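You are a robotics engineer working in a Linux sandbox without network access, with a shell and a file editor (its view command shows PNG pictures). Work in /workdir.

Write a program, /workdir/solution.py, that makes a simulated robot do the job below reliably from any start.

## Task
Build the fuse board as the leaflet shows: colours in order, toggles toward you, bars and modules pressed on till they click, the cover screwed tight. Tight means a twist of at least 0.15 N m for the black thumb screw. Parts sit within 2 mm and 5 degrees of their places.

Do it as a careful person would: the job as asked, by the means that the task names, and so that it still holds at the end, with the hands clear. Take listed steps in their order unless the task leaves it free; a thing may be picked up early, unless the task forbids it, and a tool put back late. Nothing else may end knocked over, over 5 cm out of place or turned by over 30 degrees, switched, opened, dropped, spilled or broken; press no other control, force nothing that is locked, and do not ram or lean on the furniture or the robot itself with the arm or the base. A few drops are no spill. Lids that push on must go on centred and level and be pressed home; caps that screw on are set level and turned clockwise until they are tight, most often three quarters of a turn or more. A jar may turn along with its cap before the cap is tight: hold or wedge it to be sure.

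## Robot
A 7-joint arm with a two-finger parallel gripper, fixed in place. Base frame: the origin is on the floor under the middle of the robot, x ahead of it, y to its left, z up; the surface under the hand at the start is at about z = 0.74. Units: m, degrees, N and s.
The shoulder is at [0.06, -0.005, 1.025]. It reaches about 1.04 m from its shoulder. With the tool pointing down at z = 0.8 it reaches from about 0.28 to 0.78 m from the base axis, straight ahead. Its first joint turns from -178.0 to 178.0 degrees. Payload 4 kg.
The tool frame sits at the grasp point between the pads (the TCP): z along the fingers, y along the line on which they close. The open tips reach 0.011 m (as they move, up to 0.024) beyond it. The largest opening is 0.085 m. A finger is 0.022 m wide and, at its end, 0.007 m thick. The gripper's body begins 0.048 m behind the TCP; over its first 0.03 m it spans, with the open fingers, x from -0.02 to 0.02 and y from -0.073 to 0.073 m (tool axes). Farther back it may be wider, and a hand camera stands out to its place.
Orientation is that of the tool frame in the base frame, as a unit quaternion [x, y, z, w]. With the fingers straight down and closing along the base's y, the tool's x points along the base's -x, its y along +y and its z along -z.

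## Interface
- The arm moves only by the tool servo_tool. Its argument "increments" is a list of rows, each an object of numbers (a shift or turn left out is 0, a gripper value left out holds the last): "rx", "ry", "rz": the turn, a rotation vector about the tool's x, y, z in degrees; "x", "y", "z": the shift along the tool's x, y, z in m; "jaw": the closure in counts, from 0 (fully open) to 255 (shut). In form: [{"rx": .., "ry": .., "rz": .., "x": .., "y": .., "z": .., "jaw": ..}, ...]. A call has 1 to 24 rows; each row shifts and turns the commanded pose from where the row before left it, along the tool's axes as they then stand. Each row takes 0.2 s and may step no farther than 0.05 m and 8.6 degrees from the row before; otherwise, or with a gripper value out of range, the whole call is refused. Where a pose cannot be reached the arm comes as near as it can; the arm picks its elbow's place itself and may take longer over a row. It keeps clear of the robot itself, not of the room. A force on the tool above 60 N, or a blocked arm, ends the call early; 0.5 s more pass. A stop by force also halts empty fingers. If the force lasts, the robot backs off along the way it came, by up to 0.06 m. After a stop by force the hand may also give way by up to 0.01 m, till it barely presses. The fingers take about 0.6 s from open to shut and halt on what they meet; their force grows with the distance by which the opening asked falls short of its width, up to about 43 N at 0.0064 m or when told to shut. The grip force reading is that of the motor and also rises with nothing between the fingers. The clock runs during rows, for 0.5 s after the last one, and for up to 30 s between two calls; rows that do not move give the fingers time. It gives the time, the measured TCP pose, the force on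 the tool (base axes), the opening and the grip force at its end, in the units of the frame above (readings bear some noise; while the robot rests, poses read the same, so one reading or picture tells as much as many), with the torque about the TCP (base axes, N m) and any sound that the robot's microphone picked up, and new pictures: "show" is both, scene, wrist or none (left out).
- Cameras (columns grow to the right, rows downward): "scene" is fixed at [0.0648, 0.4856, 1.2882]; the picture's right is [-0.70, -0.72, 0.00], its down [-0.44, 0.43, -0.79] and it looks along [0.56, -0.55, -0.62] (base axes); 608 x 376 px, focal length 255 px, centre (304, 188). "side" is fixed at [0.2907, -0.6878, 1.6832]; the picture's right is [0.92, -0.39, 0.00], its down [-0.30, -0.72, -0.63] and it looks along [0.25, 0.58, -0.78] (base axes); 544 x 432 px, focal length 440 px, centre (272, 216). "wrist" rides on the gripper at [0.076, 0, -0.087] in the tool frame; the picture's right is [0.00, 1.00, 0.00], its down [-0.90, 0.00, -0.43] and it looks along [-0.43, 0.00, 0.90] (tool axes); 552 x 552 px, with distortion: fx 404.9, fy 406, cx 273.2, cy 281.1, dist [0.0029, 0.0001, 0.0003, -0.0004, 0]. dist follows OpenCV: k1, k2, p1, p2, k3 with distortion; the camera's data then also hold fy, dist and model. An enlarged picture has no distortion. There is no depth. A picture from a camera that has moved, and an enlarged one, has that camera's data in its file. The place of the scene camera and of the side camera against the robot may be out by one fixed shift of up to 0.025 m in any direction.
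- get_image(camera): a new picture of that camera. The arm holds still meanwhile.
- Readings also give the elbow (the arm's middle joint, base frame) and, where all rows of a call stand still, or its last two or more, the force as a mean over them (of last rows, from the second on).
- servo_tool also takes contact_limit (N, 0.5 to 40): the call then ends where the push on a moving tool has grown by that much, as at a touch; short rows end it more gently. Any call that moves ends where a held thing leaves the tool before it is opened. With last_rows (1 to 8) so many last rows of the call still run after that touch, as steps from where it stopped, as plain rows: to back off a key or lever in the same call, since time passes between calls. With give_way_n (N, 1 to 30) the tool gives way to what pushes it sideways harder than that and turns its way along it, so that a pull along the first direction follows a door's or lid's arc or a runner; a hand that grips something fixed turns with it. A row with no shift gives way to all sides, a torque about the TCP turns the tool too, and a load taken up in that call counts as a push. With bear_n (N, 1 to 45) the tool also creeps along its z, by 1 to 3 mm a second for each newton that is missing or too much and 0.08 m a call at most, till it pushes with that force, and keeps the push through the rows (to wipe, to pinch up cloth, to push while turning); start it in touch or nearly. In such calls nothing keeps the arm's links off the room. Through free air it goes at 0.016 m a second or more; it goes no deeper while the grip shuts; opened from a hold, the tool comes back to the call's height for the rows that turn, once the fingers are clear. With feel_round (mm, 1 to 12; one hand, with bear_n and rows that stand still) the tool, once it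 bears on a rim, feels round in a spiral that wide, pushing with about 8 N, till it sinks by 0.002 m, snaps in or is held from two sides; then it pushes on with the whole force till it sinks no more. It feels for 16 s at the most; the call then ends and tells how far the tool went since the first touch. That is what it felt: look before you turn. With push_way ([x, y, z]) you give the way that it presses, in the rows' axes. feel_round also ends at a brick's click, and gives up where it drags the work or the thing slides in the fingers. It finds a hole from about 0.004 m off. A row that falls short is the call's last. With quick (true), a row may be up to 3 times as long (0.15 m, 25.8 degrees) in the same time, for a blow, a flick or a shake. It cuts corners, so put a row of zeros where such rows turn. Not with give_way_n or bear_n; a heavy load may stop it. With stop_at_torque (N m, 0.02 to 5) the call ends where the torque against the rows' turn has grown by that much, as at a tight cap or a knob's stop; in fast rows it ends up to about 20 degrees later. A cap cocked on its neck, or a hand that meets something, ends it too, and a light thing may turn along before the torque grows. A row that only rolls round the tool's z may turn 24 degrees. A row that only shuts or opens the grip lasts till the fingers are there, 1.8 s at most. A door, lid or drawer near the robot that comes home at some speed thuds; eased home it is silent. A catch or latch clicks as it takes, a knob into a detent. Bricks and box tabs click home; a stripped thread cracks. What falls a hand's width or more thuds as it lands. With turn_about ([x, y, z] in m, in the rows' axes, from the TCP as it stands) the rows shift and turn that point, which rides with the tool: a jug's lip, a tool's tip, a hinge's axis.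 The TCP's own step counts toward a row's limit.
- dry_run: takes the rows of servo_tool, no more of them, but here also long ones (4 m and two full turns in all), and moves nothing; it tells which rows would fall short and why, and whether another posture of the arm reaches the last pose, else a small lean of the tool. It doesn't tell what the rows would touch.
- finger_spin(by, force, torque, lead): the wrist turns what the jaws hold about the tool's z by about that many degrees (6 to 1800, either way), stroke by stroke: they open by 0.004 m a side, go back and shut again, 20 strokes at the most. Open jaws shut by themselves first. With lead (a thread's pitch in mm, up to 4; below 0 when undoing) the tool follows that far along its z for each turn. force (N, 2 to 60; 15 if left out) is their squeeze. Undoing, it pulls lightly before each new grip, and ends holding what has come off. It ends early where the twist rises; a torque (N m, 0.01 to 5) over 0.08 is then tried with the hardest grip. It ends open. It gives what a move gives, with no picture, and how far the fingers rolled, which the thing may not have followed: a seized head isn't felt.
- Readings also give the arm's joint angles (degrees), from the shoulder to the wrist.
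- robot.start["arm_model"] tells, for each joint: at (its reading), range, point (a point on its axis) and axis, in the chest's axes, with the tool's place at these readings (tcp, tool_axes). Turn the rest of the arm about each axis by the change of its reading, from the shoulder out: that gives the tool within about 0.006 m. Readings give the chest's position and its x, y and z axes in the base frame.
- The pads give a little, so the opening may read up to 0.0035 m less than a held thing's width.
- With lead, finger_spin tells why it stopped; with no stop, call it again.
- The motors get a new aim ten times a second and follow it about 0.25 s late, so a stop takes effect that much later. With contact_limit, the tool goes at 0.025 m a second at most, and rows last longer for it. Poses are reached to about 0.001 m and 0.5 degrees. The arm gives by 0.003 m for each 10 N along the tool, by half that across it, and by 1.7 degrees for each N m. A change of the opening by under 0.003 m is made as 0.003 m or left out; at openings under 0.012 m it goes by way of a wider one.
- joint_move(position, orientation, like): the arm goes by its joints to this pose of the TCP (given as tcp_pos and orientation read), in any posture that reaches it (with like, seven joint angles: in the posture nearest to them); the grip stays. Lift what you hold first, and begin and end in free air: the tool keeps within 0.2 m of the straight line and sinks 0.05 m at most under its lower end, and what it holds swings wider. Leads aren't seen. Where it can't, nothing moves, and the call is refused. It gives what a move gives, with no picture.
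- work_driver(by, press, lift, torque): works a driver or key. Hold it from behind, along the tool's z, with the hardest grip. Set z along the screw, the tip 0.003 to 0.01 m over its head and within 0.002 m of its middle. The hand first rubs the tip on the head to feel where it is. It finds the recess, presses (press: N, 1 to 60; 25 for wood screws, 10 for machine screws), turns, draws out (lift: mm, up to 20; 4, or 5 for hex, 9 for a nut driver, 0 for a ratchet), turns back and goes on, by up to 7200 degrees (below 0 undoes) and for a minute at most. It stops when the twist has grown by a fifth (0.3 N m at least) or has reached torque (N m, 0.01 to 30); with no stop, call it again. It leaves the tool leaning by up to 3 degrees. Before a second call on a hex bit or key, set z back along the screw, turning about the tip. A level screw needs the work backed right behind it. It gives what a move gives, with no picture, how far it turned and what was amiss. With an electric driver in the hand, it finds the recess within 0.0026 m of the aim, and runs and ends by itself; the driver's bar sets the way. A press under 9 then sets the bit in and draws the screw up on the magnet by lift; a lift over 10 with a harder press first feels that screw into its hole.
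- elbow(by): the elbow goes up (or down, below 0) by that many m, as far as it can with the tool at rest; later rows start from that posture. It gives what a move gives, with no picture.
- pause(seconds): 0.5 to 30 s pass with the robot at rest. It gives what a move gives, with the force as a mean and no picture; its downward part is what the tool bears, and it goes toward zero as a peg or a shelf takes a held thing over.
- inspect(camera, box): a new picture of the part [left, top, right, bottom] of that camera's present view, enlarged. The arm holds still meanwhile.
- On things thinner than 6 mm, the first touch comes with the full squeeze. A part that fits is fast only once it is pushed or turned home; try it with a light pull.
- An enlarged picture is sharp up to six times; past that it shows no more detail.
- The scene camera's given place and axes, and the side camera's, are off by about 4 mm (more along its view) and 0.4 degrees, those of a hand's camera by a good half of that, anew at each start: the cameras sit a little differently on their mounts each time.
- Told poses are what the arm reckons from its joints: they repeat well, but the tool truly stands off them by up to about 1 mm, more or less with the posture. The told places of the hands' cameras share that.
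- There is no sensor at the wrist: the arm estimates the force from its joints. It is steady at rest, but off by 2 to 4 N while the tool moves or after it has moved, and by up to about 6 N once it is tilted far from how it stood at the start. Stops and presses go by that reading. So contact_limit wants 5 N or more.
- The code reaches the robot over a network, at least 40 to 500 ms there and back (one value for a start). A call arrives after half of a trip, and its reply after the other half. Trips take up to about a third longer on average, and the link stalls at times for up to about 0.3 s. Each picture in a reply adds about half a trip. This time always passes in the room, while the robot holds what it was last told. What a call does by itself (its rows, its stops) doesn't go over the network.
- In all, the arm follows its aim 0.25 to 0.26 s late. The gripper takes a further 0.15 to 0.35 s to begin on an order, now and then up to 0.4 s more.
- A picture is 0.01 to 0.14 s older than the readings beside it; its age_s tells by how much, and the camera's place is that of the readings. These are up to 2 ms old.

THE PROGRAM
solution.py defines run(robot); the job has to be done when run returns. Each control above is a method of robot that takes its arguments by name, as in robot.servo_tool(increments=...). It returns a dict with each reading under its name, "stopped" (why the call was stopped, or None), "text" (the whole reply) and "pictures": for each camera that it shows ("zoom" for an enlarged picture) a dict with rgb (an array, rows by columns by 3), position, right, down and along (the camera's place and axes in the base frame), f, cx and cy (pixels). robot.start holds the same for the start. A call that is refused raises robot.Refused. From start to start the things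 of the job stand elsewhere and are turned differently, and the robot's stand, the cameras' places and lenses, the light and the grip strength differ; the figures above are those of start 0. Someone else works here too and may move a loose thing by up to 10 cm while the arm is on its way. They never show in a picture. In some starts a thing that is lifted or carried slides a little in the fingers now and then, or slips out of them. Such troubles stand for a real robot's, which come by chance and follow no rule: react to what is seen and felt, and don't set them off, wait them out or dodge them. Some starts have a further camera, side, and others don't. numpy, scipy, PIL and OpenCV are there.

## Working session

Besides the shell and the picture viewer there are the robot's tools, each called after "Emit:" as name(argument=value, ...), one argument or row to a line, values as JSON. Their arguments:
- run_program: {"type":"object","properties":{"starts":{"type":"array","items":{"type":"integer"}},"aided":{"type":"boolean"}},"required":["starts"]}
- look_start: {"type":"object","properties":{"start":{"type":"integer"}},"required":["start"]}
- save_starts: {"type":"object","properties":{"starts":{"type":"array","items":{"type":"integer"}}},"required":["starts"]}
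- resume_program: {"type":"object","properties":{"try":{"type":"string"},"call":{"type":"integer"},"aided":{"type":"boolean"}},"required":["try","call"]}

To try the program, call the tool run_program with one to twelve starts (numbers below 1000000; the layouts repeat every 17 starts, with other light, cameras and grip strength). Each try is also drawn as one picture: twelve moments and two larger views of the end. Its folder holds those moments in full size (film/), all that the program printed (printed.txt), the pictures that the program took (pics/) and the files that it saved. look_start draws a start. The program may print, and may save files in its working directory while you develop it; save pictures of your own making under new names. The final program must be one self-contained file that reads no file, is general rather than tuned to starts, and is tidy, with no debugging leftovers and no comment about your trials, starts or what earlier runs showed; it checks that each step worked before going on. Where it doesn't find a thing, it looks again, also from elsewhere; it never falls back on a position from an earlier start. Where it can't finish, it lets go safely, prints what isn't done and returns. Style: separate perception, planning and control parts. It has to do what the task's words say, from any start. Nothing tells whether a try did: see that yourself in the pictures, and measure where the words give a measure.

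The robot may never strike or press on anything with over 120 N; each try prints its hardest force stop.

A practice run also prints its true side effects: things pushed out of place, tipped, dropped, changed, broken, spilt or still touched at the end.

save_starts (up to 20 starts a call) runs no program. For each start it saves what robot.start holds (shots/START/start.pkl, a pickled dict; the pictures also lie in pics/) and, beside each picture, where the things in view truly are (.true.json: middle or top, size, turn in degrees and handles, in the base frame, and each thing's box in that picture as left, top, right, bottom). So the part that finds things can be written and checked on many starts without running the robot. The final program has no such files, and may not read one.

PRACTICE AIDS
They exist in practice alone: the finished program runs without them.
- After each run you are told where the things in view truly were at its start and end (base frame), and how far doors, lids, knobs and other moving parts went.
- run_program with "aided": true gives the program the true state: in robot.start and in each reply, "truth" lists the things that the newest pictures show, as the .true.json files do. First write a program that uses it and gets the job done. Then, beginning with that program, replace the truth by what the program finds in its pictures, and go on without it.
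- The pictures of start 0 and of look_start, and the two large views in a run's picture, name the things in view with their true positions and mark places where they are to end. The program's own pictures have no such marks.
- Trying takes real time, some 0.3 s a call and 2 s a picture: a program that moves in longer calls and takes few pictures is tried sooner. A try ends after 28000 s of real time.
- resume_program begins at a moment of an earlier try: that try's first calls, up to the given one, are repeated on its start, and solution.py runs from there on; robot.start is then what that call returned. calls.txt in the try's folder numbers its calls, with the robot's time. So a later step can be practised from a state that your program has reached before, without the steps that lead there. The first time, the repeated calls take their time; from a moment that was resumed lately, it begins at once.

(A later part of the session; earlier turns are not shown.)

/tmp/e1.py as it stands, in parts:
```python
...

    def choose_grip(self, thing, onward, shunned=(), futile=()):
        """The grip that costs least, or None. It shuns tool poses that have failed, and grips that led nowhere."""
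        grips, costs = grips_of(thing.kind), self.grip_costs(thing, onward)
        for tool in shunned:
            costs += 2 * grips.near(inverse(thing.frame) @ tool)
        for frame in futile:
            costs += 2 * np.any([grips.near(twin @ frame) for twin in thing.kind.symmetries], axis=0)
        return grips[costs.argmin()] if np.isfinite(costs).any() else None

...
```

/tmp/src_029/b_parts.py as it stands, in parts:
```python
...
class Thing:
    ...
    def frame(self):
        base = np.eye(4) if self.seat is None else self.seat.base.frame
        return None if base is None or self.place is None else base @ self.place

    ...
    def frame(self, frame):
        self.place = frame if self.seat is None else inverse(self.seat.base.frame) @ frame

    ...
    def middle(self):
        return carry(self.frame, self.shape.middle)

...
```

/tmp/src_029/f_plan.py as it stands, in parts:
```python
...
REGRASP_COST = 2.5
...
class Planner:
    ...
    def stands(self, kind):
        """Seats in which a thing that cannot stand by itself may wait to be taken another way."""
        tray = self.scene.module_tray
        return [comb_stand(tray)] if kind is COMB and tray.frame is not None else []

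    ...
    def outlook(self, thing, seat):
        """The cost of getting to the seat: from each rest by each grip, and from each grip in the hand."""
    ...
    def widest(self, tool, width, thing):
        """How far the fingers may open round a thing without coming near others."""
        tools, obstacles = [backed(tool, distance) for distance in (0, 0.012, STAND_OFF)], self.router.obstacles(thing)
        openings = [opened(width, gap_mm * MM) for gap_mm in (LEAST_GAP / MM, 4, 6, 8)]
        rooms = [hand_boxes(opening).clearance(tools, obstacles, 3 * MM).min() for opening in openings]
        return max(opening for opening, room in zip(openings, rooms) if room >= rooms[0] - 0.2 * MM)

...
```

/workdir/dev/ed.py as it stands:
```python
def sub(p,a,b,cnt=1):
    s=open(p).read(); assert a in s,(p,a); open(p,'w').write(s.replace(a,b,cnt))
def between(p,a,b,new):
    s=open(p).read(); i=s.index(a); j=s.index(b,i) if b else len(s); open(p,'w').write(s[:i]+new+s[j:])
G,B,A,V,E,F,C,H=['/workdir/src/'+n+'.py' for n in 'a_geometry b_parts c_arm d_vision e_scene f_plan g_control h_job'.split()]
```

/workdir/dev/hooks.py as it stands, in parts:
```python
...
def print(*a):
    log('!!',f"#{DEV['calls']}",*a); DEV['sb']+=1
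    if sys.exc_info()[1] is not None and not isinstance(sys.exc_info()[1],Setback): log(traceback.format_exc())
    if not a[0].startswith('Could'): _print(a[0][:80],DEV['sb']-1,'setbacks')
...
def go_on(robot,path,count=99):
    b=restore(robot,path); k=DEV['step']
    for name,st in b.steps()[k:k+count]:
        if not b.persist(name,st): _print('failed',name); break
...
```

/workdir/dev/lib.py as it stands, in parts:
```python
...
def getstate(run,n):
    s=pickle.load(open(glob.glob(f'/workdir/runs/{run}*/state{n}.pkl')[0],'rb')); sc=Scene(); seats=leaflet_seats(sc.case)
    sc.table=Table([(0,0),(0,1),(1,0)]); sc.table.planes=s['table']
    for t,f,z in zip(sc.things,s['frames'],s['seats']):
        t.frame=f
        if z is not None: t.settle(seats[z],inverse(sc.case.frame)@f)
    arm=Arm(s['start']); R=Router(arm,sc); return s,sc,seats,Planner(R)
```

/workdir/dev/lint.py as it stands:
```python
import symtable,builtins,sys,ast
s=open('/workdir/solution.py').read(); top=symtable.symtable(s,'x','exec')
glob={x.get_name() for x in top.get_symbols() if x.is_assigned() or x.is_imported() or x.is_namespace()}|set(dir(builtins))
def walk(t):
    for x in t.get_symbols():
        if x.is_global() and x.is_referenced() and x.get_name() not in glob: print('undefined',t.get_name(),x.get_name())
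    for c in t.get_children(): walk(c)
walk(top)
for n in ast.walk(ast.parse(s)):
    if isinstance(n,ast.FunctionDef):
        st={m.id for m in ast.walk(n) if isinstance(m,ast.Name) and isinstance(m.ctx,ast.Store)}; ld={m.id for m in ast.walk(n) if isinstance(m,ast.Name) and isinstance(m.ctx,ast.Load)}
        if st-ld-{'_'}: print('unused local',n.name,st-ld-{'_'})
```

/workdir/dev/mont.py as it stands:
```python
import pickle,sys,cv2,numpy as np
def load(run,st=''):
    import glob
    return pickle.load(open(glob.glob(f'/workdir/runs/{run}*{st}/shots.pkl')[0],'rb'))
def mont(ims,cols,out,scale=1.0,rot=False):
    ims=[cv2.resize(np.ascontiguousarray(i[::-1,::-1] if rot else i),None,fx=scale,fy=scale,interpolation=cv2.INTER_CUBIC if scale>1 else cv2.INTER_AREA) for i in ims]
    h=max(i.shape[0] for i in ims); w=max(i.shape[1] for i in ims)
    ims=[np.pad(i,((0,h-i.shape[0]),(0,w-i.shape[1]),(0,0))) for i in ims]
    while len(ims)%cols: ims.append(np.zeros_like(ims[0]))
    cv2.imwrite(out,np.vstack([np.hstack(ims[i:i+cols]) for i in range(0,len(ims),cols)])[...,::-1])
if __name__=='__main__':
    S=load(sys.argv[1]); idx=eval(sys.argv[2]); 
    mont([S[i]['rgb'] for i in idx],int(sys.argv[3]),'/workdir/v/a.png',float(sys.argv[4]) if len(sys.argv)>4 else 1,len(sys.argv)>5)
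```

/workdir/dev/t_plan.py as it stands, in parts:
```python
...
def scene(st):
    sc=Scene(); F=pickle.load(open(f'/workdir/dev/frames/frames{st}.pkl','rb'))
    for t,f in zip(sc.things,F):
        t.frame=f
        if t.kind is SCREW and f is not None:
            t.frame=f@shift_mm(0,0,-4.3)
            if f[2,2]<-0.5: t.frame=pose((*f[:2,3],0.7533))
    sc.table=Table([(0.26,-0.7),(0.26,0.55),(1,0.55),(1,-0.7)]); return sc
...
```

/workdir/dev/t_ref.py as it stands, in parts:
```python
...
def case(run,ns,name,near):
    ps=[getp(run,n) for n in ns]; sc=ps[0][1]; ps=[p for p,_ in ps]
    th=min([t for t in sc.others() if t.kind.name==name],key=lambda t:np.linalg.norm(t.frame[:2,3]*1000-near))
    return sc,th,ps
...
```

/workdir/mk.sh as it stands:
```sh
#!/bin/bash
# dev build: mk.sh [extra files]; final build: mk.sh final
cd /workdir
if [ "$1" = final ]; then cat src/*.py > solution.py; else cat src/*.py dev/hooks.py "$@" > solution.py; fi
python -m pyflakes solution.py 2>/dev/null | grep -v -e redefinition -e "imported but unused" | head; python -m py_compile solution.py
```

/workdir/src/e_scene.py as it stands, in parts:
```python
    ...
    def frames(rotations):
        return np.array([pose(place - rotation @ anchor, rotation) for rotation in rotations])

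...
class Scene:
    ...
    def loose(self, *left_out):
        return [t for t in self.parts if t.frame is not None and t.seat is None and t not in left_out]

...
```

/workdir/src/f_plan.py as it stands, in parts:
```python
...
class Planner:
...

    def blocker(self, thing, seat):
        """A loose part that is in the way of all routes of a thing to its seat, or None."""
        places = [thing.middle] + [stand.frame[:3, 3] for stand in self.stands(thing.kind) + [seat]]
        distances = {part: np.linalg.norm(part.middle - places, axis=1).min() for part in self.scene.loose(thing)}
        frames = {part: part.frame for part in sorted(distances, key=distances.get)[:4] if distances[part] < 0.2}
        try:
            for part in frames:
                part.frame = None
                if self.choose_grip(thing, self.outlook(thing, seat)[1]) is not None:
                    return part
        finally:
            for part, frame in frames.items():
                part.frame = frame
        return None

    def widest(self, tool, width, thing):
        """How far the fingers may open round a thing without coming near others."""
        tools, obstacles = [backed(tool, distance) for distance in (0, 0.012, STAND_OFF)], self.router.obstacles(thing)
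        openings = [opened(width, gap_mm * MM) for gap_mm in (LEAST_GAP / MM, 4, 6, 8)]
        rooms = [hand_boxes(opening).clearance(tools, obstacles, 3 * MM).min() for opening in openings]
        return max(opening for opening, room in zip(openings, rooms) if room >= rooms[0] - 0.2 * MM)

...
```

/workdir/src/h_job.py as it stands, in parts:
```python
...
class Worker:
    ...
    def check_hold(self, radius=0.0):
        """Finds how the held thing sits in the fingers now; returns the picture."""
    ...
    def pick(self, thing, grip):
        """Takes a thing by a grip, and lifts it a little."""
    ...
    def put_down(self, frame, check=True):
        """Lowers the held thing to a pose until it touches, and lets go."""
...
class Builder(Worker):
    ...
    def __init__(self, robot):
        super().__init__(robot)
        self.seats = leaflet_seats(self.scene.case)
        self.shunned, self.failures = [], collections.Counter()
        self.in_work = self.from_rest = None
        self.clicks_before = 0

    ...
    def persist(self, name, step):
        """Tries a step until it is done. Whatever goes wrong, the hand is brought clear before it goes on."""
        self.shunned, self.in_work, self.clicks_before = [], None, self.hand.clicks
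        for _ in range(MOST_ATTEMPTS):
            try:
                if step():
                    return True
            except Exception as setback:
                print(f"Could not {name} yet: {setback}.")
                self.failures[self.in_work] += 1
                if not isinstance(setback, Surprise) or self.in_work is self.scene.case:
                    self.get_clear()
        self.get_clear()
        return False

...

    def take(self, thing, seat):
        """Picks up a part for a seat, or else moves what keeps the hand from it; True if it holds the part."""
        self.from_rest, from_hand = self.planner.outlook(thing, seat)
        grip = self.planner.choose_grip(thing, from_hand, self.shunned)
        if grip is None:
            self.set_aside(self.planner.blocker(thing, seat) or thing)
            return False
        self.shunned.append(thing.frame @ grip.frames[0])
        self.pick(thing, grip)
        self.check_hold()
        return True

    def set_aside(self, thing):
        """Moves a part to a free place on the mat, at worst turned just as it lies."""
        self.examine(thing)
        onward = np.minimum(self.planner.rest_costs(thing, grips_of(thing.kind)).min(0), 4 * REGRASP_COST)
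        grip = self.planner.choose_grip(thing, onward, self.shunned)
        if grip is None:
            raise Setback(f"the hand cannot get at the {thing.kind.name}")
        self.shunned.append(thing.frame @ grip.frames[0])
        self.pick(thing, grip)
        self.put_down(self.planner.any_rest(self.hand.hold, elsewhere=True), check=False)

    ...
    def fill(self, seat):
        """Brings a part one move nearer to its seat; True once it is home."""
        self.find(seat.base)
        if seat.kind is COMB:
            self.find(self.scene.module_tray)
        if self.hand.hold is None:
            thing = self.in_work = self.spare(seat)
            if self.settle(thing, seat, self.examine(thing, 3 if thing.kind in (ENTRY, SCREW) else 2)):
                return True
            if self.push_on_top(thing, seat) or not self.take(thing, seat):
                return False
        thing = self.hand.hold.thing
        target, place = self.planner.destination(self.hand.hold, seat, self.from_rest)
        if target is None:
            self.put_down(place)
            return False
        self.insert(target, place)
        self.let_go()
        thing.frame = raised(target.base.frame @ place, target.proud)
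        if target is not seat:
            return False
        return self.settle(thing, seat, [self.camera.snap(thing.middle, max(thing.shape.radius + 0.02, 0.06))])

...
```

```bash
cd /workdir; sed -i 's/^sub(C,/sub(A,/; s/futile=()/spent=()/; s/for frame in futile/for frame in spent/; s/and grips that led nowhere\./and grips that were used up./' /tmp/e1.py; cat >> /tmp/e1.py <<'EOF'
sub(F,'"""The grip that costs least, or None. It shuns tool poses that have failed, and grips that were used up."""','"""The grip that costs least, or None. Tool poses tried before are shunned, and so are `spent` grips."""')
between(H,"    def take(self","    def set_aside(self",'''    def take(self, thing, seat):
        """Picks up a part for a seat, or else moves what is in its way; True if it holds the part.

        The more often the part has been laid down again, the less of a gain it takes to move another."""
        self.from_rest, from_hand = self.planner.outlook(thing, seat)
        grip = self.planner.choose_grip(thing, from_hand, self.shunned, self.spent)
        blocker = self.planner.blocker(thing, seat, 2 * REGRASP_COST if len(self.spent) < 3 else 0.5)
        if grip is None or (blocker and self.failures[seat, blocker] < 2):
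            self.failures[seat, blocker] += 1
            self.set_aside(blocker or thing)
            return False
        self.shunned.append(thing.frame @ grip.frames[0])
        self.pick(thing, grip)
        self.check_hold()
        return True

''')
sub(H,"""        if target is None:
            self.put_down(place)
            return False
""","""        if target is None:
            grip = self.hand.hold.grip
            self.put_down(place)
            self.spent.append(grip.frames[0])
            return False
""")
sub(H,"self.shunned, self.failures = [], collections.Counter()","self.shunned, self.spent, self.failures = [], [], collections.Counter()")
sub(H,"self.shunned, self.in_work, self.clicks_before = [], None, self.hand.clicks","self.shunned, self.spent, self.in_work, self.clicks_before = [], [], None, self.hand.clicks")
EOF
python /tmp/e1.py; sed -n 80,140p dev/hooks.py; ls runs/029_start147/ runs/029_start158 | head -80
```

```text
def restore(robot,path):
    s=pickle.load(open(path,'rb')); robot.start=dict(s['start'],**{k:v for k,v in robot.start.items() if k!='pictures'}); robot.start['pictures']={'wrist':dict(s['lens'],rgb=np.zeros((552,552,3),np.uint8))}
    DEV['start']=robot.start; b=DEV['b']=Builder(robot); b.camera.correction,b.camera.gains,b.camera.told_mount,b.hand.aim=s['corr'],s['gains'],s['mount'],s['aim']
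    b.camera.mounts=[twist(s['mount'])]*15; b.scene.table=Table([(0,0),(0,1),(1,0)]); b.scene.table.planes=s['table']
    for t,f,z in zip(b.scene.things,s['frames'],s['seats']):
        t.frame=f
        if z is not None: t.settle(b.seats[z],inverse(b.scene.case.frame)@f)
    b.scene.case.doubt=s.get('doubt',[0.0009])[0]
    DEV['calls']=int(path.split('state')[-1][:-4]); DEV['step']=s['step']-1; return b
def go_on(robot,path,count=99):
    b=restore(robot,path); k=DEV['step']
    for name,st in b.steps()[k:k+count]:
        if not b.persist(name,st): _print('failed',name); break
main=run
def run(robot):
    robot=Spy(robot); DEV['start']=robot.start
    try: main(robot)
    except Exception: log(traceback.format_exc()); _print(traceback.format_exc()[-200:])
    import resource; log('END calls',DEV['calls'],'t',DEV['t'],'cpu',round(time.process_time()),'pics',DEV['npic'],'MB',resource.getrusage(0).ru_maxrss//1024)
hook(Builder,'__init__',None,lambda b,r,*a:DEV.update(b=b))
runs/029_start147/:
calls.txt
film
film.png
log.txt
p
pics
printed.txt
solution.py
state0.pkl
state132.pkl
state166.pkl
state201.pkl
state232.pkl
state261.pkl
state311.pkl
state35.pkl
state385.pkl
state437.pkl
state468.pkl
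state497.pkl
state527.pkl
state556.pkl
state588.pkl
state618.pkl
state63.pkl
state653.pkl
state728.pkl

runs/029_start158:
calls.txt
film
film.png
log.txt
p
pics
printed.txt
solution.py
state0.pkl
state160.pkl
state188.pkl
state216.pkl
state246.pkl
state298.pkl
state329.pkl
state359.pkl
state391.pkl
state420.pkl
state449.pkl
state46.pkl
state478.pkl
state509.pkl
state53.pkl
state540.pkl
state577.pkl
state662.pkl
state86.pkl
```

```bash
cd /workdir; cat > dev/t_bl.py <<'EOF'
exec(open('/workdir/dev/lib.py').read())
from multiprocessing import Pool
def job(run):
    out=[]
    for f in sorted(glob.glob(f'/workdir/runs/{run}/state*.pkl'),key=lambda f:int(f.split('state')[-1][:-4]))[1:]:
        n=int(f.split('state')[-1][:-4]); s,sc,seats,pl=getstate(run,n)
        free=[x for x in seats if not any(t.seat is x for t in sc.things)]
        if not free or sc.case.frame is None or s['step']<2: continue
        seat=free[0]; known=[t for t in sc.things if t.kind is seat.kind and t.seat is None and t.frame is not None]
        if not known: continue
        t=min(known,key=lambda t:(t.frame[2,2]<.95,t.middle[0]))
        t0=time.time(); c=pl.grip_costs(t,pl.outlook(t,seat)[1]).min(); t1=time.time(); b=pl.blocker(t,seat,5); t2=time.time()
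        out.append(f"{t.kind.name[:6]}:{c:.1f}"+(f"<{b.kind.name}>" if b else '')+(f"({t2-t1:.0f}s)" if t2-t1>4 else ''))
    return run+' '+' '.join(out)
runs=sorted(os.path.basename(d) for b in sys.argv[1].split(',') for d in glob.glob(f'/workdir/runs/{b}_start*'))
with Pool(8) as P:
    for r in P.imap(job,runs): print(r,flush=True)
EOF
nproc; time python dev/t_bl.py 029,028 2>&1 | cut -c1-420
```

```text
2
028_start121 blue b:0.6 green :10.3(11s) cable :0.7 cable :4.1(4s) cable :0.6(4s) red is:9.7(8s) teal l:1.2 black :0.6 yellow:0.6 blue b:0.6 orange:0.6 purple:0.6 green :0.6 blank:0.7(5s) blank:9.1(4s) comb:9.8 cover:0.9 thumb :1.2(10s) thumb :7.8(10s)
028_start123 blue b:0.6 green :10.4(14s) cable :0.7(4s) cable :0.6(4s) cable :1.7(4s) cable :0.7(4s) red is:9.9(8s) red is:9.9(8s) teal l:0.6 black :0.6 yellow:0.6 blue b:0.6 orange:0.6 purple:0.6 green :0.6 blank:8.9(8s) blank:9.2(4s) comb:14.7(4s) cover:1.4 thumb :1.3(10s) thumb :1.2(10s)
028_start125 blue b:10.7(12s) green :0.6 cable :0.6(4s) cable :0.7(4s) cable :0.6(4s) cable :1.3(4s) red is:2.9 teal l:3.3 black :0.6 yellow:0.6 blue b:0.6 orange:0.6 purple:0.7 green :0.6 blank:3.5(4s) blank:7.8(4s) comb:14.4(4s) cover:3.2 thumb :1.2(10s) thumb :1.2(10s)
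028_start126 blue b:0.6 green :10.5(10s) cable :0.6(4s) cable :0.6(4s) cable :1.7(4s) cable :9.0(20s) red is:9.8(7s) teal l:3.3 black :0.6 yellow:0.6 blue b:0.6 orange:0.6 purple:1.0 green :0.6 blank:1.9(5s) blank:7.9(4s) comb:1.4 cover:2.6 thumb :1.2(10s) thumb :1.2(10s)
028_start127 blue b:0.7 green :10.8(13s) cable :0.6(4s) cable :0.6(4s) cable :0.6(4s) cable :0.6(4s) red is:2.6 teal l:1.3 black :0.6 yellow:0.6 blue b:0.6 orange:0.6 purple:0.6 green :0.6 blank:8.9(8s) blank:9.2(4s) comb:1.2 cover:0.9 thumb :1.2(10s) thumb :1.2(10s)
028_start128 blue b:9.8(10s) green :4.8 cable :0.8 cable :0.6(4s) cable :0.6 cable :0.7(4s) red is:10.1(8s) red is:10.1(8s) teal l:1.3 black :0.6 yellow:0.6 blue b:0.6 orange:0.6 purple:0.6 green :0.6 blank:0.9(4s) blank:9.2(4s) comb:1.1 cover:1.0 thumb :1.2(10s) thumb :1.4(10s)
028_start132 blue b:0.6 green :9.8(12s) cable :0.9(5s) cable :0.6(5s) cable :0.6(5s) cable :0.6(4s) red is:2.7 red is:2.7 teal l:10.5(7s) black :0.6 yellow:0.6 blue b:0.6 orange:0.6 purple:0.6 green :0.6 blank:0.6(5s) blank:8.7(4s) comb:15.5(4s) cover:0.9 thumb :1.4(10s) thumb :3.7(9s)
028_start133 blue b:11.5(12s) green :12.4(12s) cable :0.6(4s) cable :0.6(4s) cable :1.6 cable :0.8 red is:0.3 teal l:0.3 black :0.6 yellow:0.6 blue b:0.6 orange:0.6 purple:0.6 green :0.6 blank:3.4(4s) blank:9.1(4s) comb:14.5(4s) cover:1.7 thumb :1.3(10s) thumb :1.2(9s)
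028_start141 blue b:0.6 green :17.1(12s) cable :0.6(4s) cable :0.6(4s) cable :0.6(4s) cable :9.8 red is:1.5 teal l:1.1 black :0.6 yellow:0.6 blue b:0.6 orange:0.6 purple:0.6 green :0.6 blank:0.6(5s) blank:9.1(4s) comb:inf<thumb screw>(4s) cover:0.6 thumb :1.3(10s) thumb :1.2(10s)
028_start146 blue b:0.6 green :14.2(13s) cable :0.6(4s) cable :1.4(4s) cable :1.5 cable :0.6 red is:8.8(8s) teal l:0.3 black :0.6 yellow:0.6 blue b:0.6 orange:0.6 purple:0.6 green :0.6 blank:0.6(5s) blank:9.2(4s) comb:19.8<thumb screw> cover:0.9 thumb :1.2(10s) thumb :1.2(10s)
029_start134 blue b:16.5(13s) green :7.3(10s) cable :0.6(4s) cable :1.5(4s) cable :4.7 cable :9.8 red is:1.2 red is:1.2 teal l:0.4 black :0.6 yellow:0.6 blue b:0.6 orange:0.6 purple:0.6 green :0.6 blank:0.6(5s) blank:8.8(4s) comb:15.3 cover:0.6 thumb :1.2(10s) thumb :1.2(10s)
029_start135 blue b:0.6 green :10.5(10s) cable :0.7(4s) cable :1.4 cable :0.6 cable :0.6(4s) red is:2.7 teal l:3.4 black :0.6 yellow:0.6 blue b:0.6 orange:0.6 purple:0.8 green :0.6 blank:1.0(5s) blank:9.3(4s) comb:14.0 cover:3.2 thumb :1.2(10s) thumb :1.2(10s)
029_start136 blue b:11.4(12s) green :0.7 cable :0.6(4s) cable :1.4(4s) cable :0.6 cable :0.6 red is:2.7 teal l:3.3 black :0.6 yellow:0.6 blue b:0.6 orange:0.6 purple:0.7 green :0.6 blank:1.7(5s) blank:9.5(4s) comb:inf<thumb screw> cover:3.9 thumb :1.2(10s) thumb :1.3(10s)
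029_start137 blue b:0.6 green :10.2(11s) cable :0.8(5s) cable :1.2(4s) cable :0.6(4s) cable :0.6(4s) red is:3.2 red is:2.5 teal l:1.2 black :0.6 yellow:0.6 blue b:0.6 orange:0.6 purple:0.6 green :0.6 blank:0.9(5s) blank:9.2(4s) comb:11.3(4s) cover:3.4 thumb :1.4(10s) thumb :6.1(9s)
029_start138 blue b:0.6 green :15.4(10s) cable :0.7 cable :2.2(4s) cable :0.6(4s) cable :0.6(4s) red is:9.7(8s) teal l:1.2 black :0.6 yellow:0.6 blue b:0.6 orange:0.6 purple:0.6 green :0.6 blank:0.8(5s) blank:9.2(4s) comb:9.1(4s) cover:0.9 thumb :1.2(9s) thumb :1.2(9s)
029_start139 blue b:0.6 green :11.9(13s) cable :3.0 cable :0.6 cable :1.4(4s) cable :0.6 red is:1.2 teal l:0.4 black :0.6 yellow:0.6 blue b:0.6 orange:0.6 purple:0.6 green :0.6 blank:9.6(9s) blank:9.2(4s) comb:7.2(4s) cover:1.8 thumb :1.2(9s) thumb :1.2(7s)
029_start147 blue b:11.6(12s) green :10.7(9s) cable :1.3 cable :0.7 cable :0.6 cable :3.6 red is:10.1 teal l:3.3 black :0.6 yellow:0.6 blue b:0.6 orange:0.6 purple:0.8 green :0.6 blank:3.5 blank:9.2 comb:23.3<thumb screw>
029_start148 blue b:0.6 green :10.6(9s) cable :0.6 cable :0.6 cable :0.6 cable :1.3 red is:1.2 teal l:0.5 black :0.6 yellow:0.6 blue b:0.6 orange:0.6 purple:0.6 green :0.6 blank:0.6 blank:9.4 comb:14.9<thumb screw> cover:1.8 thumb :1.4 thumb :1.2
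029_start150 blue b:7.5(11s) green :12.8(6s) cable :0.6 cable :0.6 cable :1.6 cable :0.8 red is:0.3 teal l:0.3 black :0.6 yellow:0.6 blue b:0.6 orange:0.6 purple:0.6 green :0.6 blank:3.4 blank:9.1 comb:14.8 cover:1.7 thumb :1.2 thumb :1.2
029_start158 blue b:0.6 green :17.0(8s) cable :0.6 cable :0.6 cable :0.6 cable :7.4 red is:1.4 teal l:1.1 black :0.6 yellow:0.6 blue b:0.6 orange:0.6 purple:0.6 green :0.6 blank:0.6 blank:9.1 comb:inf<thumb screw>
real	6m59.964s
user	12m29.043s
sys	1m15.805s
```

```bash
cd /workdir; cat > /tmp/e2.py <<'EOF'
exec(open('/workdir/dev/ed.py').read())
between(F,"    def blocker(self","    def widest(self",'''    def blocker(self, thing, seat, wanted):
        """A loose part that keeps the way of a thing to its seat from costing less than `wanted`, or None."""
        def is_blocked():
            return self.grip_costs(thing, self.outlook(thing, seat)[1]).min() >= wanted

        places = [thing.middle] + [stand.frame[:3, 3] for stand in self.stands(thing.kind) + [seat]]
        distances = {part: np.linalg.norm(part.middle - places, axis=1).min() for part in self.scene.loose(thing)}
        frames = {part: part.frame for part in sorted(distances, key=distances.get)[:4] if distances[part] < 0.2}
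        try:
            for part in frames:
                part.frame = None
            for part in reversed(frames) if frames and wanted > 1 and not is_blocked() else ():
                part.frame = frames[part]
                if is_blocked():
                    return part
        finally:
            for part, frame in frames.items():
                part.frame = frame
        return None

''')
sub(H,"""        blocker = self.planner.blocker(thing, seat, 2 * REGRASP_COST if len(self.spent) < 3 else 0.5)
""","""        gain = 2 * REGRASP_COST if len(self.spent) < 3 else 0.5
        blocker = self.planner.blocker(thing, seat, self.planner.grip_costs(thing, from_hand).min() - gain)
""")
EOF
python /tmp/e2.py; sed -i 's/b=pl.blocker(t,seat,5)/b=pl.blocker(t,seat,c-5)/' dev/t_bl.py
cat > dev/x_c.py <<'EOF'
def main(robot):
    q=robot.start['tcp_pos']
    go_on(robot,open('/workdir/dev/x_c.txt').read().strip(),99)
EOF
echo /workdir/runs/029_start147/state728.pkl > dev/x_c.txt; ./mk.sh dev/x_c.py; python dev/lint.py | tail -5
```

```text
unused local main {'q'}
```

Emit:
resume_program(
  try="runs/029_start147",
  call=728,
)

```text
start 147: the program ran to its end; ended at 2309 s after 467 calls; force stops 0; side effects: none; picture: runs/030_start147/film.png
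truly, at the start (base frame, m): fuse board case middle [0.633, -0.071, 0.784], turned -158.0 degrees; black cable entry middle [0.625, -0.305, 0.762], turned 94.0 degrees; black cable entry middle [0.604, -0.351, 0.762], turned -90.0 degrees; black cable entry middle [0.604, -0.415, 0.762], turned -90.0 degrees; black cable entry middle [0.604, -0.479, 0.762], turned -90.0 degrees; white fuse board cover middle [0.734, -0.383, 0.776], turned -90.0 degrees; red isolator module middle [0.838, 0.347, 0.763], turned 0.0 degrees; teal leakage module middle [0.768, 0.274, 0.789], turned -90.0 degrees; black breaker module middle [0.654, 0.313, 0.789], turned -90.0 degrees; yellow breaker module middle [0.654, 0.172, 0.789], turned -90.0 degrees; blue breaker module middle [0.654, 0.219, 0.789], turned -90.0 degrees; orange breaker module middle [0.654, 0.125, 0.789], turned -90.0 degrees; purple breaker module middle [0.654, 0.36, 0.789], turned -90.0 degrees; green breaker module middle [0.654, 0.266, 0.789], turned -90.0 degrees; grey blank module middle [0.768, 0.206, 0.785], turned -90.0 degrees; grey blank module middle [0.819, 0.142, 0.758], turned -4.0 degrees
truly, at the end (base frame, m): fuse board case middle [0.52, -0.08, 0.784], turned -89.0 degrees; black cable entry middle [0.603, -0.169, 0.781], turned -90.0 degrees; black cable entry middle [0.603, -0.109, 0.781], turned -89.0 degrees; black cable entry middle [0.602, -0.049, 0.781], turned -89.0 degrees; black cable entry middle [0.602, 0.011, 0.781], turned -90.0 degrees; white fuse board cover middle [0.52, -0.08, 0.821], turned -89.0 degrees; red isolator module middle [0.497, 0.011, 0.804], turned -89.0 degrees; teal leakage module middle [0.497, -0.025, 0.803], turned -89.0 degrees; black breaker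 module middle [0.498, -0.053, 0.803], turned -89.0 degrees; yellow breaker module middle [0.498, -0.071, 0.803], turned -89.0 degrees; blue breaker module middle [0.498, -0.089, 0.803], turned -89.0 degrees; orange breaker module middle [0.499, -0.107, 0.803], turned -89.0 degrees; purple breaker module middle [0.499, -0.125, 0.804], turned -89.0 degrees; green breaker module middle [0.499, -0.143, 0.804], turned -89.0 degrees; grey blank module middle [0.499, -0.161, 0.799], turned -89.0 degrees; grey blank module middle [0.499, -0.179, 0.8], turned -89.0 degrees
```

```bash
cd /workdir; ls runs | tail -3; grep -E '^(==|!!| blocker| pick| put_down|END)' runs/030_start147/log.txt | cut -c1-170; cat runs/030_start147/printed.txt | tail -3; grep -n "def blocker" -A20 src/f_plan.py | head -30
```

```text
029_start150
029_start158
030_start147
== 19 fit the comb call 728 t 0 cpu 2 pics 0
 blocker thumb screw
 pick thumb screw [  0.    0.   29.3  90.    0.  180. ] w25 c1.1 lean0
 put_down [ 440.   320.   753.3 -160.     0.     0. ] lean0
 blocker None
 pick comb [  0.   23.8  21.5  90.  -90.    0. ] w30 c2.1 lean0
 put_down [ 442.   194.6  745.  -160.     0.    90. ] lean0
 blocker None
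 pick comb [  0.   18.7  29.5  90.   30.  180. ] w30 c2.0 lean60
 blocker None
 pick comb [  0.    5.2  33.1 -90.    0.  180. ] w30 c1.1 lean0
== 20 fit the cover call 827 t 1635.0 cpu 11 pics 21
 blocker None
 pick cover [-30.   25.   63.3 180.   45.  180. ] w14 c0.7 lean45
== 21 fit the thumb screw call 857 t 1689.3 cpu 15 pics 28
 blocker None
 pick thumb screw [  0.    2.5  29.3 -90.    0.  180. ] w25 c1.1 lean0
== 22 fit the thumb screw call 884 t 1747.9 cpu 21 pics 35
 blocker None
 pick thumb screw [  0.    2.5  29.3  90.    0.  180. ] w25 c1.1 lean0
== 23 tighten the thumb screw call 911 t 1800.8 cpu 25 pics 42
== 24 tighten the thumb screw call 1121 t 2126.9 cpu 26 pics 46
END calls 1195 t 2308.2 cpu 28 pics 50 MB 165
358:    def blocker(self, thing, seat, wanted):
359-        """A loose part that keeps the way of a thing to its seat from costing less than `wanted`, or None."""
360-        def is_blocked():
361-            return self.grip_costs(thing, self.outlook(thing, seat)[1]).min() >= wanted
362-
363-        places = [thing.middle] + [stand.frame[:3, 3] for stand in self.stands(thing.kind) + [seat]]
364-        distances = {part: np.linalg.norm(part.middle - places, axis=1).min() for part in self.scene.loose(thing)}
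365-        frames = {part: part.frame for part in sorted(distances, key=distances.get)[:4] if distances[part] < 0.2}
366-        try:
367-            for part in frames:
368-                part.frame = None
369-            for part in reversed(frames) if frames and wanted > 1 and not is_blocked() else ():
370-                part.frame = frames[part]
371-                if is_blocked():
372-                    return part
373-        finally:
374-            for part, frame in frames.items():
375-                part.frame = frame
376-        return None
377-
378-    def widest(self, tool, width, thing):
```

```bash
cd /workdir; cat > dev/x_c.py <<'EOF'
def main(robot):
    go_on(robot,'/workdir/runs/029_start158/state662.pkl',1)
EOF
./mk.sh dev/x_c.py; python dev/lint.py | tail -5; cp -r src /tmp/src_030
```

```text
(no output)
```

Emit:
resume_program(
  try="runs/029_start158",
  call=662,
)

```text
start 158: the program ran to its end; ended at 1710 s after 146 calls; force stops 0; side effects: none; picture: runs/031_start158/film.png
truly, at the start (base frame, m): fuse board case middle [0.555, 0.03, 0.784], turned -90.0 degrees; black cable entry middle [0.482, -0.131, 0.752], turned 180.0 degrees; black cable entry middle [0.504, -0.251, 0.762], turned -90.0 degrees; black cable entry middle [0.504, -0.315, 0.762], turned -90.0 degrees; black cable entry middle [0.504, -0.379, 0.762], turned -90.0 degrees; white fuse board cover middle [0.634, -0.283, 0.776], turned -90.0 degrees; red isolator module middle [0.668, 0.448, 0.789], turned -90.0 degrees; teal leakage module middle [0.668, 0.374, 0.789], turned -90.0 degrees; black breaker module middle [0.554, 0.413, 0.789], turned -90.0 degrees; yellow breaker module middle [0.554, 0.272, 0.789], turned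 -90.0 degrees; blue breaker module middle [0.554, 0.319, 0.789], turned -90.0 degrees; orange breaker module middle [0.554, 0.225, 0.789], turned -90.0 degrees; purple breaker module middle [0.554, 0.46, 0.789], turned -90.0 degrees; green breaker module middle [0.554, 0.366, 0.789], turned -90.0 degrees; grey blank module middle [0.715, 0.32, 0.758], turned 15.0 degrees; grey blank module middle [0.67, 0.221, 0.784], turned -98.0 degrees
truly, at the end (base frame, m): fuse board case middle [0.555, 0.03, 0.784], turned -90.0 degrees; black cable entry middle [0.638, -0.06, 0.781], turned 90.0 degrees; black cable entry middle [0.638, 0.06, 0.781], turned -90.0 degrees; black cable entry middle [0.638, 0.0, 0.781], turned -90.0 degrees; black cable entry middle [0.638, 0.12, 0.781], turned -90.0 degrees; white fuse board cover middle [0.634, -0.283, 0.776], turned -90.0 degrees; red isolator module middle [0.533, 0.121, 0.804], turned -90.0 degrees; teal leakage module middle [0.533, 0.085, 0.804], turned -90.0 degrees; black breaker module middle [0.534, 0.057, 0.804], turned -90.0 degrees; yellow breaker module middle [0.534, 0.039, 0.804], turned -90.0 degrees; blue breaker module middle [0.534, 0.021, 0.804], turned -90.0 degrees; orange breaker module middle [0.534, 0.003, 0.804], turned -90.0 degrees; purple breaker module middle [0.534, -0.015, 0.804], turned -90.0 degrees; green breaker module middle [0.534, -0.033, 0.804], turned -90.0 degrees; grey blank module middle [0.533, -0.068, 0.799], turned 90.0 degrees; grey blank module middle [0.533, -0.05, 0.799], turned -90.0 degrees
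```

```bash
cd /workdir; grep -E '^(==|!!| blocker| pick| put_down| holds| glance|END)' runs/031_start158/log.txt | cut -c1-170
```

```text
== 19 fit the comb call 662 t 0 cpu 2 pics 0
 blocker thumb screw
 pick thumb screw [  0.    0.   29.3  90.    0.  180. ] w25 c1.1 lean0
 put_down [360.   80.  753.3 160.    0.    0. ] lean0
 blocker None
 pick comb [  0.   24.5  15.3  90.  -75.    0. ] w30 c2.0 lean13
 put_down [ 323.7  275.6  745.  -140.     0.    90. ] lean15
 blocker None
 pick comb [  0.   17.7  27.8  90.   30.  180. ] w30 c1.6 lean60
!! #722 Could not fit the comb yet: the module tray is not where it was.
!! #745 Could not fit the comb yet: the module tray is not where it was.
 blocker None
 pick comb [  0.    5.2  33.1 -90.    0.  180. ] w30 c1.1 lean0
 glance 808 True sight0.64 agr0.64 sup0.64 sight0.31 agr0.46 sup0.54
END calls 808 t 1709.1 cpu 23 pics 39 MB 154
```

```bash
cd /workdir; awk '/#715 /,/#775 /' runs/031_start158/log.txt | grep -vE '^   #' | cut -c1-200; grep -c "module tray is not where" runs/02[3-9]*/log.txt | grep -v ':0'; uptime; free -g | head -2
```

```text
 hold 718 [ 0.5 -0.1  0.3 -0.2  0.8  0.1] sup0.71 agr0.68
 hold 721 [ 0.3  0.   0.4 -0.  -0.9 -0. ] sup0.63 agr0.68
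!! #722 Could not fit the comb yet: the module tray is not where it was.
 review [724, 726, 728] [('module tray', array([555.4, 342.6, 740.2, -90.1,   0. ,  -0. ]))]
 refine module tray [730, 733, 735] [555.4 342.6 740.2 -90.1   0.   -0. ] -> [555.3 342.6 740.  -90.2   0.   -0. ] sight2.7 agr0.85 new0.84 sup0.54 mk1.00
 refine module tray [730, 733, 735, 738, 741] [555.3 342.6 740.  -90.2   0.   -0. ] -> [555.4 342.7 740.1 -90.1   0.   -0. ] sight4.5 agr0.88 new0.88 sup0.55 mk1.00
 hold 744 [ 0.  -0.   0.2 -0.  -0.2 -0. ] sup0.63 agr0.67
!! #745 Could not fit the comb yet: the module tray is not where it was.
 review [747, 749, 751] [('module tray', array([555.4, 342.6, 740.1, -90.1,   0. ,  -0. ]))]
 refine module tray [753, 756, 758] [555.4 342.6 740.1 -90.1   0.   -0. ] -> [555.5 342.6 740.  -90.2   0.   -0. ] sight2.7 agr0.85 new0.84 sup0.55 mk1.00
 refine module tray [753, 756, 758, 761, 764] [555.5 342.6 740.  -90.2   0.   -0. ] -> [555.6 342.7 740.1 -90.1   0.   -0. ] sight4.5 agr0.88 new0.88 sup0.56 mk1.00
 hold 768 [-0.1 -0.   0.1  0.   0.1 -0. ] sup0.63 agr0.67
 adjust [ 0.2 -1.  -0.1 -0.1] gain0.82 err0.5
 line_up lean30 sight0.15 agr0.33 sup0.40 case [554.7 342.4 -90.2] doubt0.5
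 09:05:22 up 18:11,  0 users,  load average: 0.02, 0.05, 0.01
               total        used        free      shared  buff/cache   available
Mem:               3           0           3           0           0           3
```

```bash
cd /workdir; cat mk.sh; ./mk.sh final; python dev/lint.py; wc solution.py; sed -n 1,60p solution.py; grep -nE "print\(|open\(|pickle|truth|start [0-9]|trial|debug|TODO|earlier run" solution.py; awk 'length>120' solution.py | wc -l; grep -n "^\s*#" solution.py | grep -v "=====" | cut -c1-170
```

```text
#!/bin/bash
# dev build: mk.sh [extra files]; final build: mk.sh final
cd /workdir
if [ "$1" = final ]; then cat src/*.py > solution.py; else cat src/*.py dev/hooks.py "$@" > solution.py; fi
python -m pyflakes solution.py 2>/dev/null | grep -v -e redefinition -e "imported but unused" | head; python -m py_compile solution.py
  2851  17262 143059 solution.py
"""Builds a fuse board: finds the parts with the hand's camera, fits them in the leaflet's order, screws the cover on.

The file runs from geometry and the kit's shapes, through perception and planning, to control and the job itself."""

import collections
import contextlib
import functools
import itertools
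import math

import cv2
import numpy as np
from scipy import linalg, ndimage
from scipy.spatial import ConvexHull
from scipy.spatial.transform import Rotation

MM = 0.001
X, Y, Z = np.eye(3)
TABLE_Z = 0.74


# ======================================================================================
# Geometry: poses are 4 x 4 matrices, shapes are unions of convex solids
# ======================================================================================

def pose(position=(0, 0, 0), rotation=None):
    out = np.eye(4)
    out[:3, 3] = position
    if rotation is not None:
        out[:3, :3] = rotation
    return out


def turn(axis, degrees):
    return Rotation.from_rotvec(np.asarray(axis, float) * math.radians(degrees)).as_matrix()


def turned(axis, degrees):
    return pose(rotation=turn(axis, degrees))


def shift_mm(x=0.0, y=0.0, z=0.0):
    return pose((x * MM, y * MM, z * MM))


def raised(frame, height):
    return pose((0, 0, height)) @ frame


def inverse(frame):
    return pose(-frame[:3, :3].T @ frame[:3, 3], frame[:3, :3].T)


def carry(frame, points):
    return np.asarray(points) @ frame[:3, :3].T + frame[:3, 3]


def rotvec(rotation):
    return Rotation.from_matrix(rotation).as_rotvec()

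2570:                print(f"Could not {name} yet: {setback}.")
2851:    print("Not done: " + "; ".join(undone) + "." if undone else "The fuse board is built.")
0
23:# Geometry: poses are 4 x 4 matrices, shapes are unions of convex solids
308:# The kit, in mm. Each part's z points up as it is fitted, and its y to the rear of the case
580:# The robot's own body: gripper outline and arm kinematics
705:# Perception: pictures, and the fitting of shapes to their colours and edges
708:# How each shade looks to the camera in light, in shadow, and in glare that goes beyond its range.
724:# How well each colour of a surface agrees with each shade seen in its place.
887:# A tone curve that lifts the contrast within dark things.
1173:# Perception: the scene, and how things are found in it
1178:# The share of a shape's edges that the pictures have to bear out.
1546:# Planning: how things can be held
1647:# Planning: routes through free air
1801:# Planning: from where a thing lies to its seat, by way of the mat if it has to be turned
2034:# Control: the hand and its camera
2225:# Control: going, looking and handling
2238:    # ---- going
2286:    # ---- looking
2423:    # ---- handling
2519:# The job
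2526:# Where to aim, in mm from the seat, after each miss.
2577:    # ---- the case
2597:    # ---- from the table to the hand
2639:    # ---- from the hand to the seat
2782:    # ---- the screws
```

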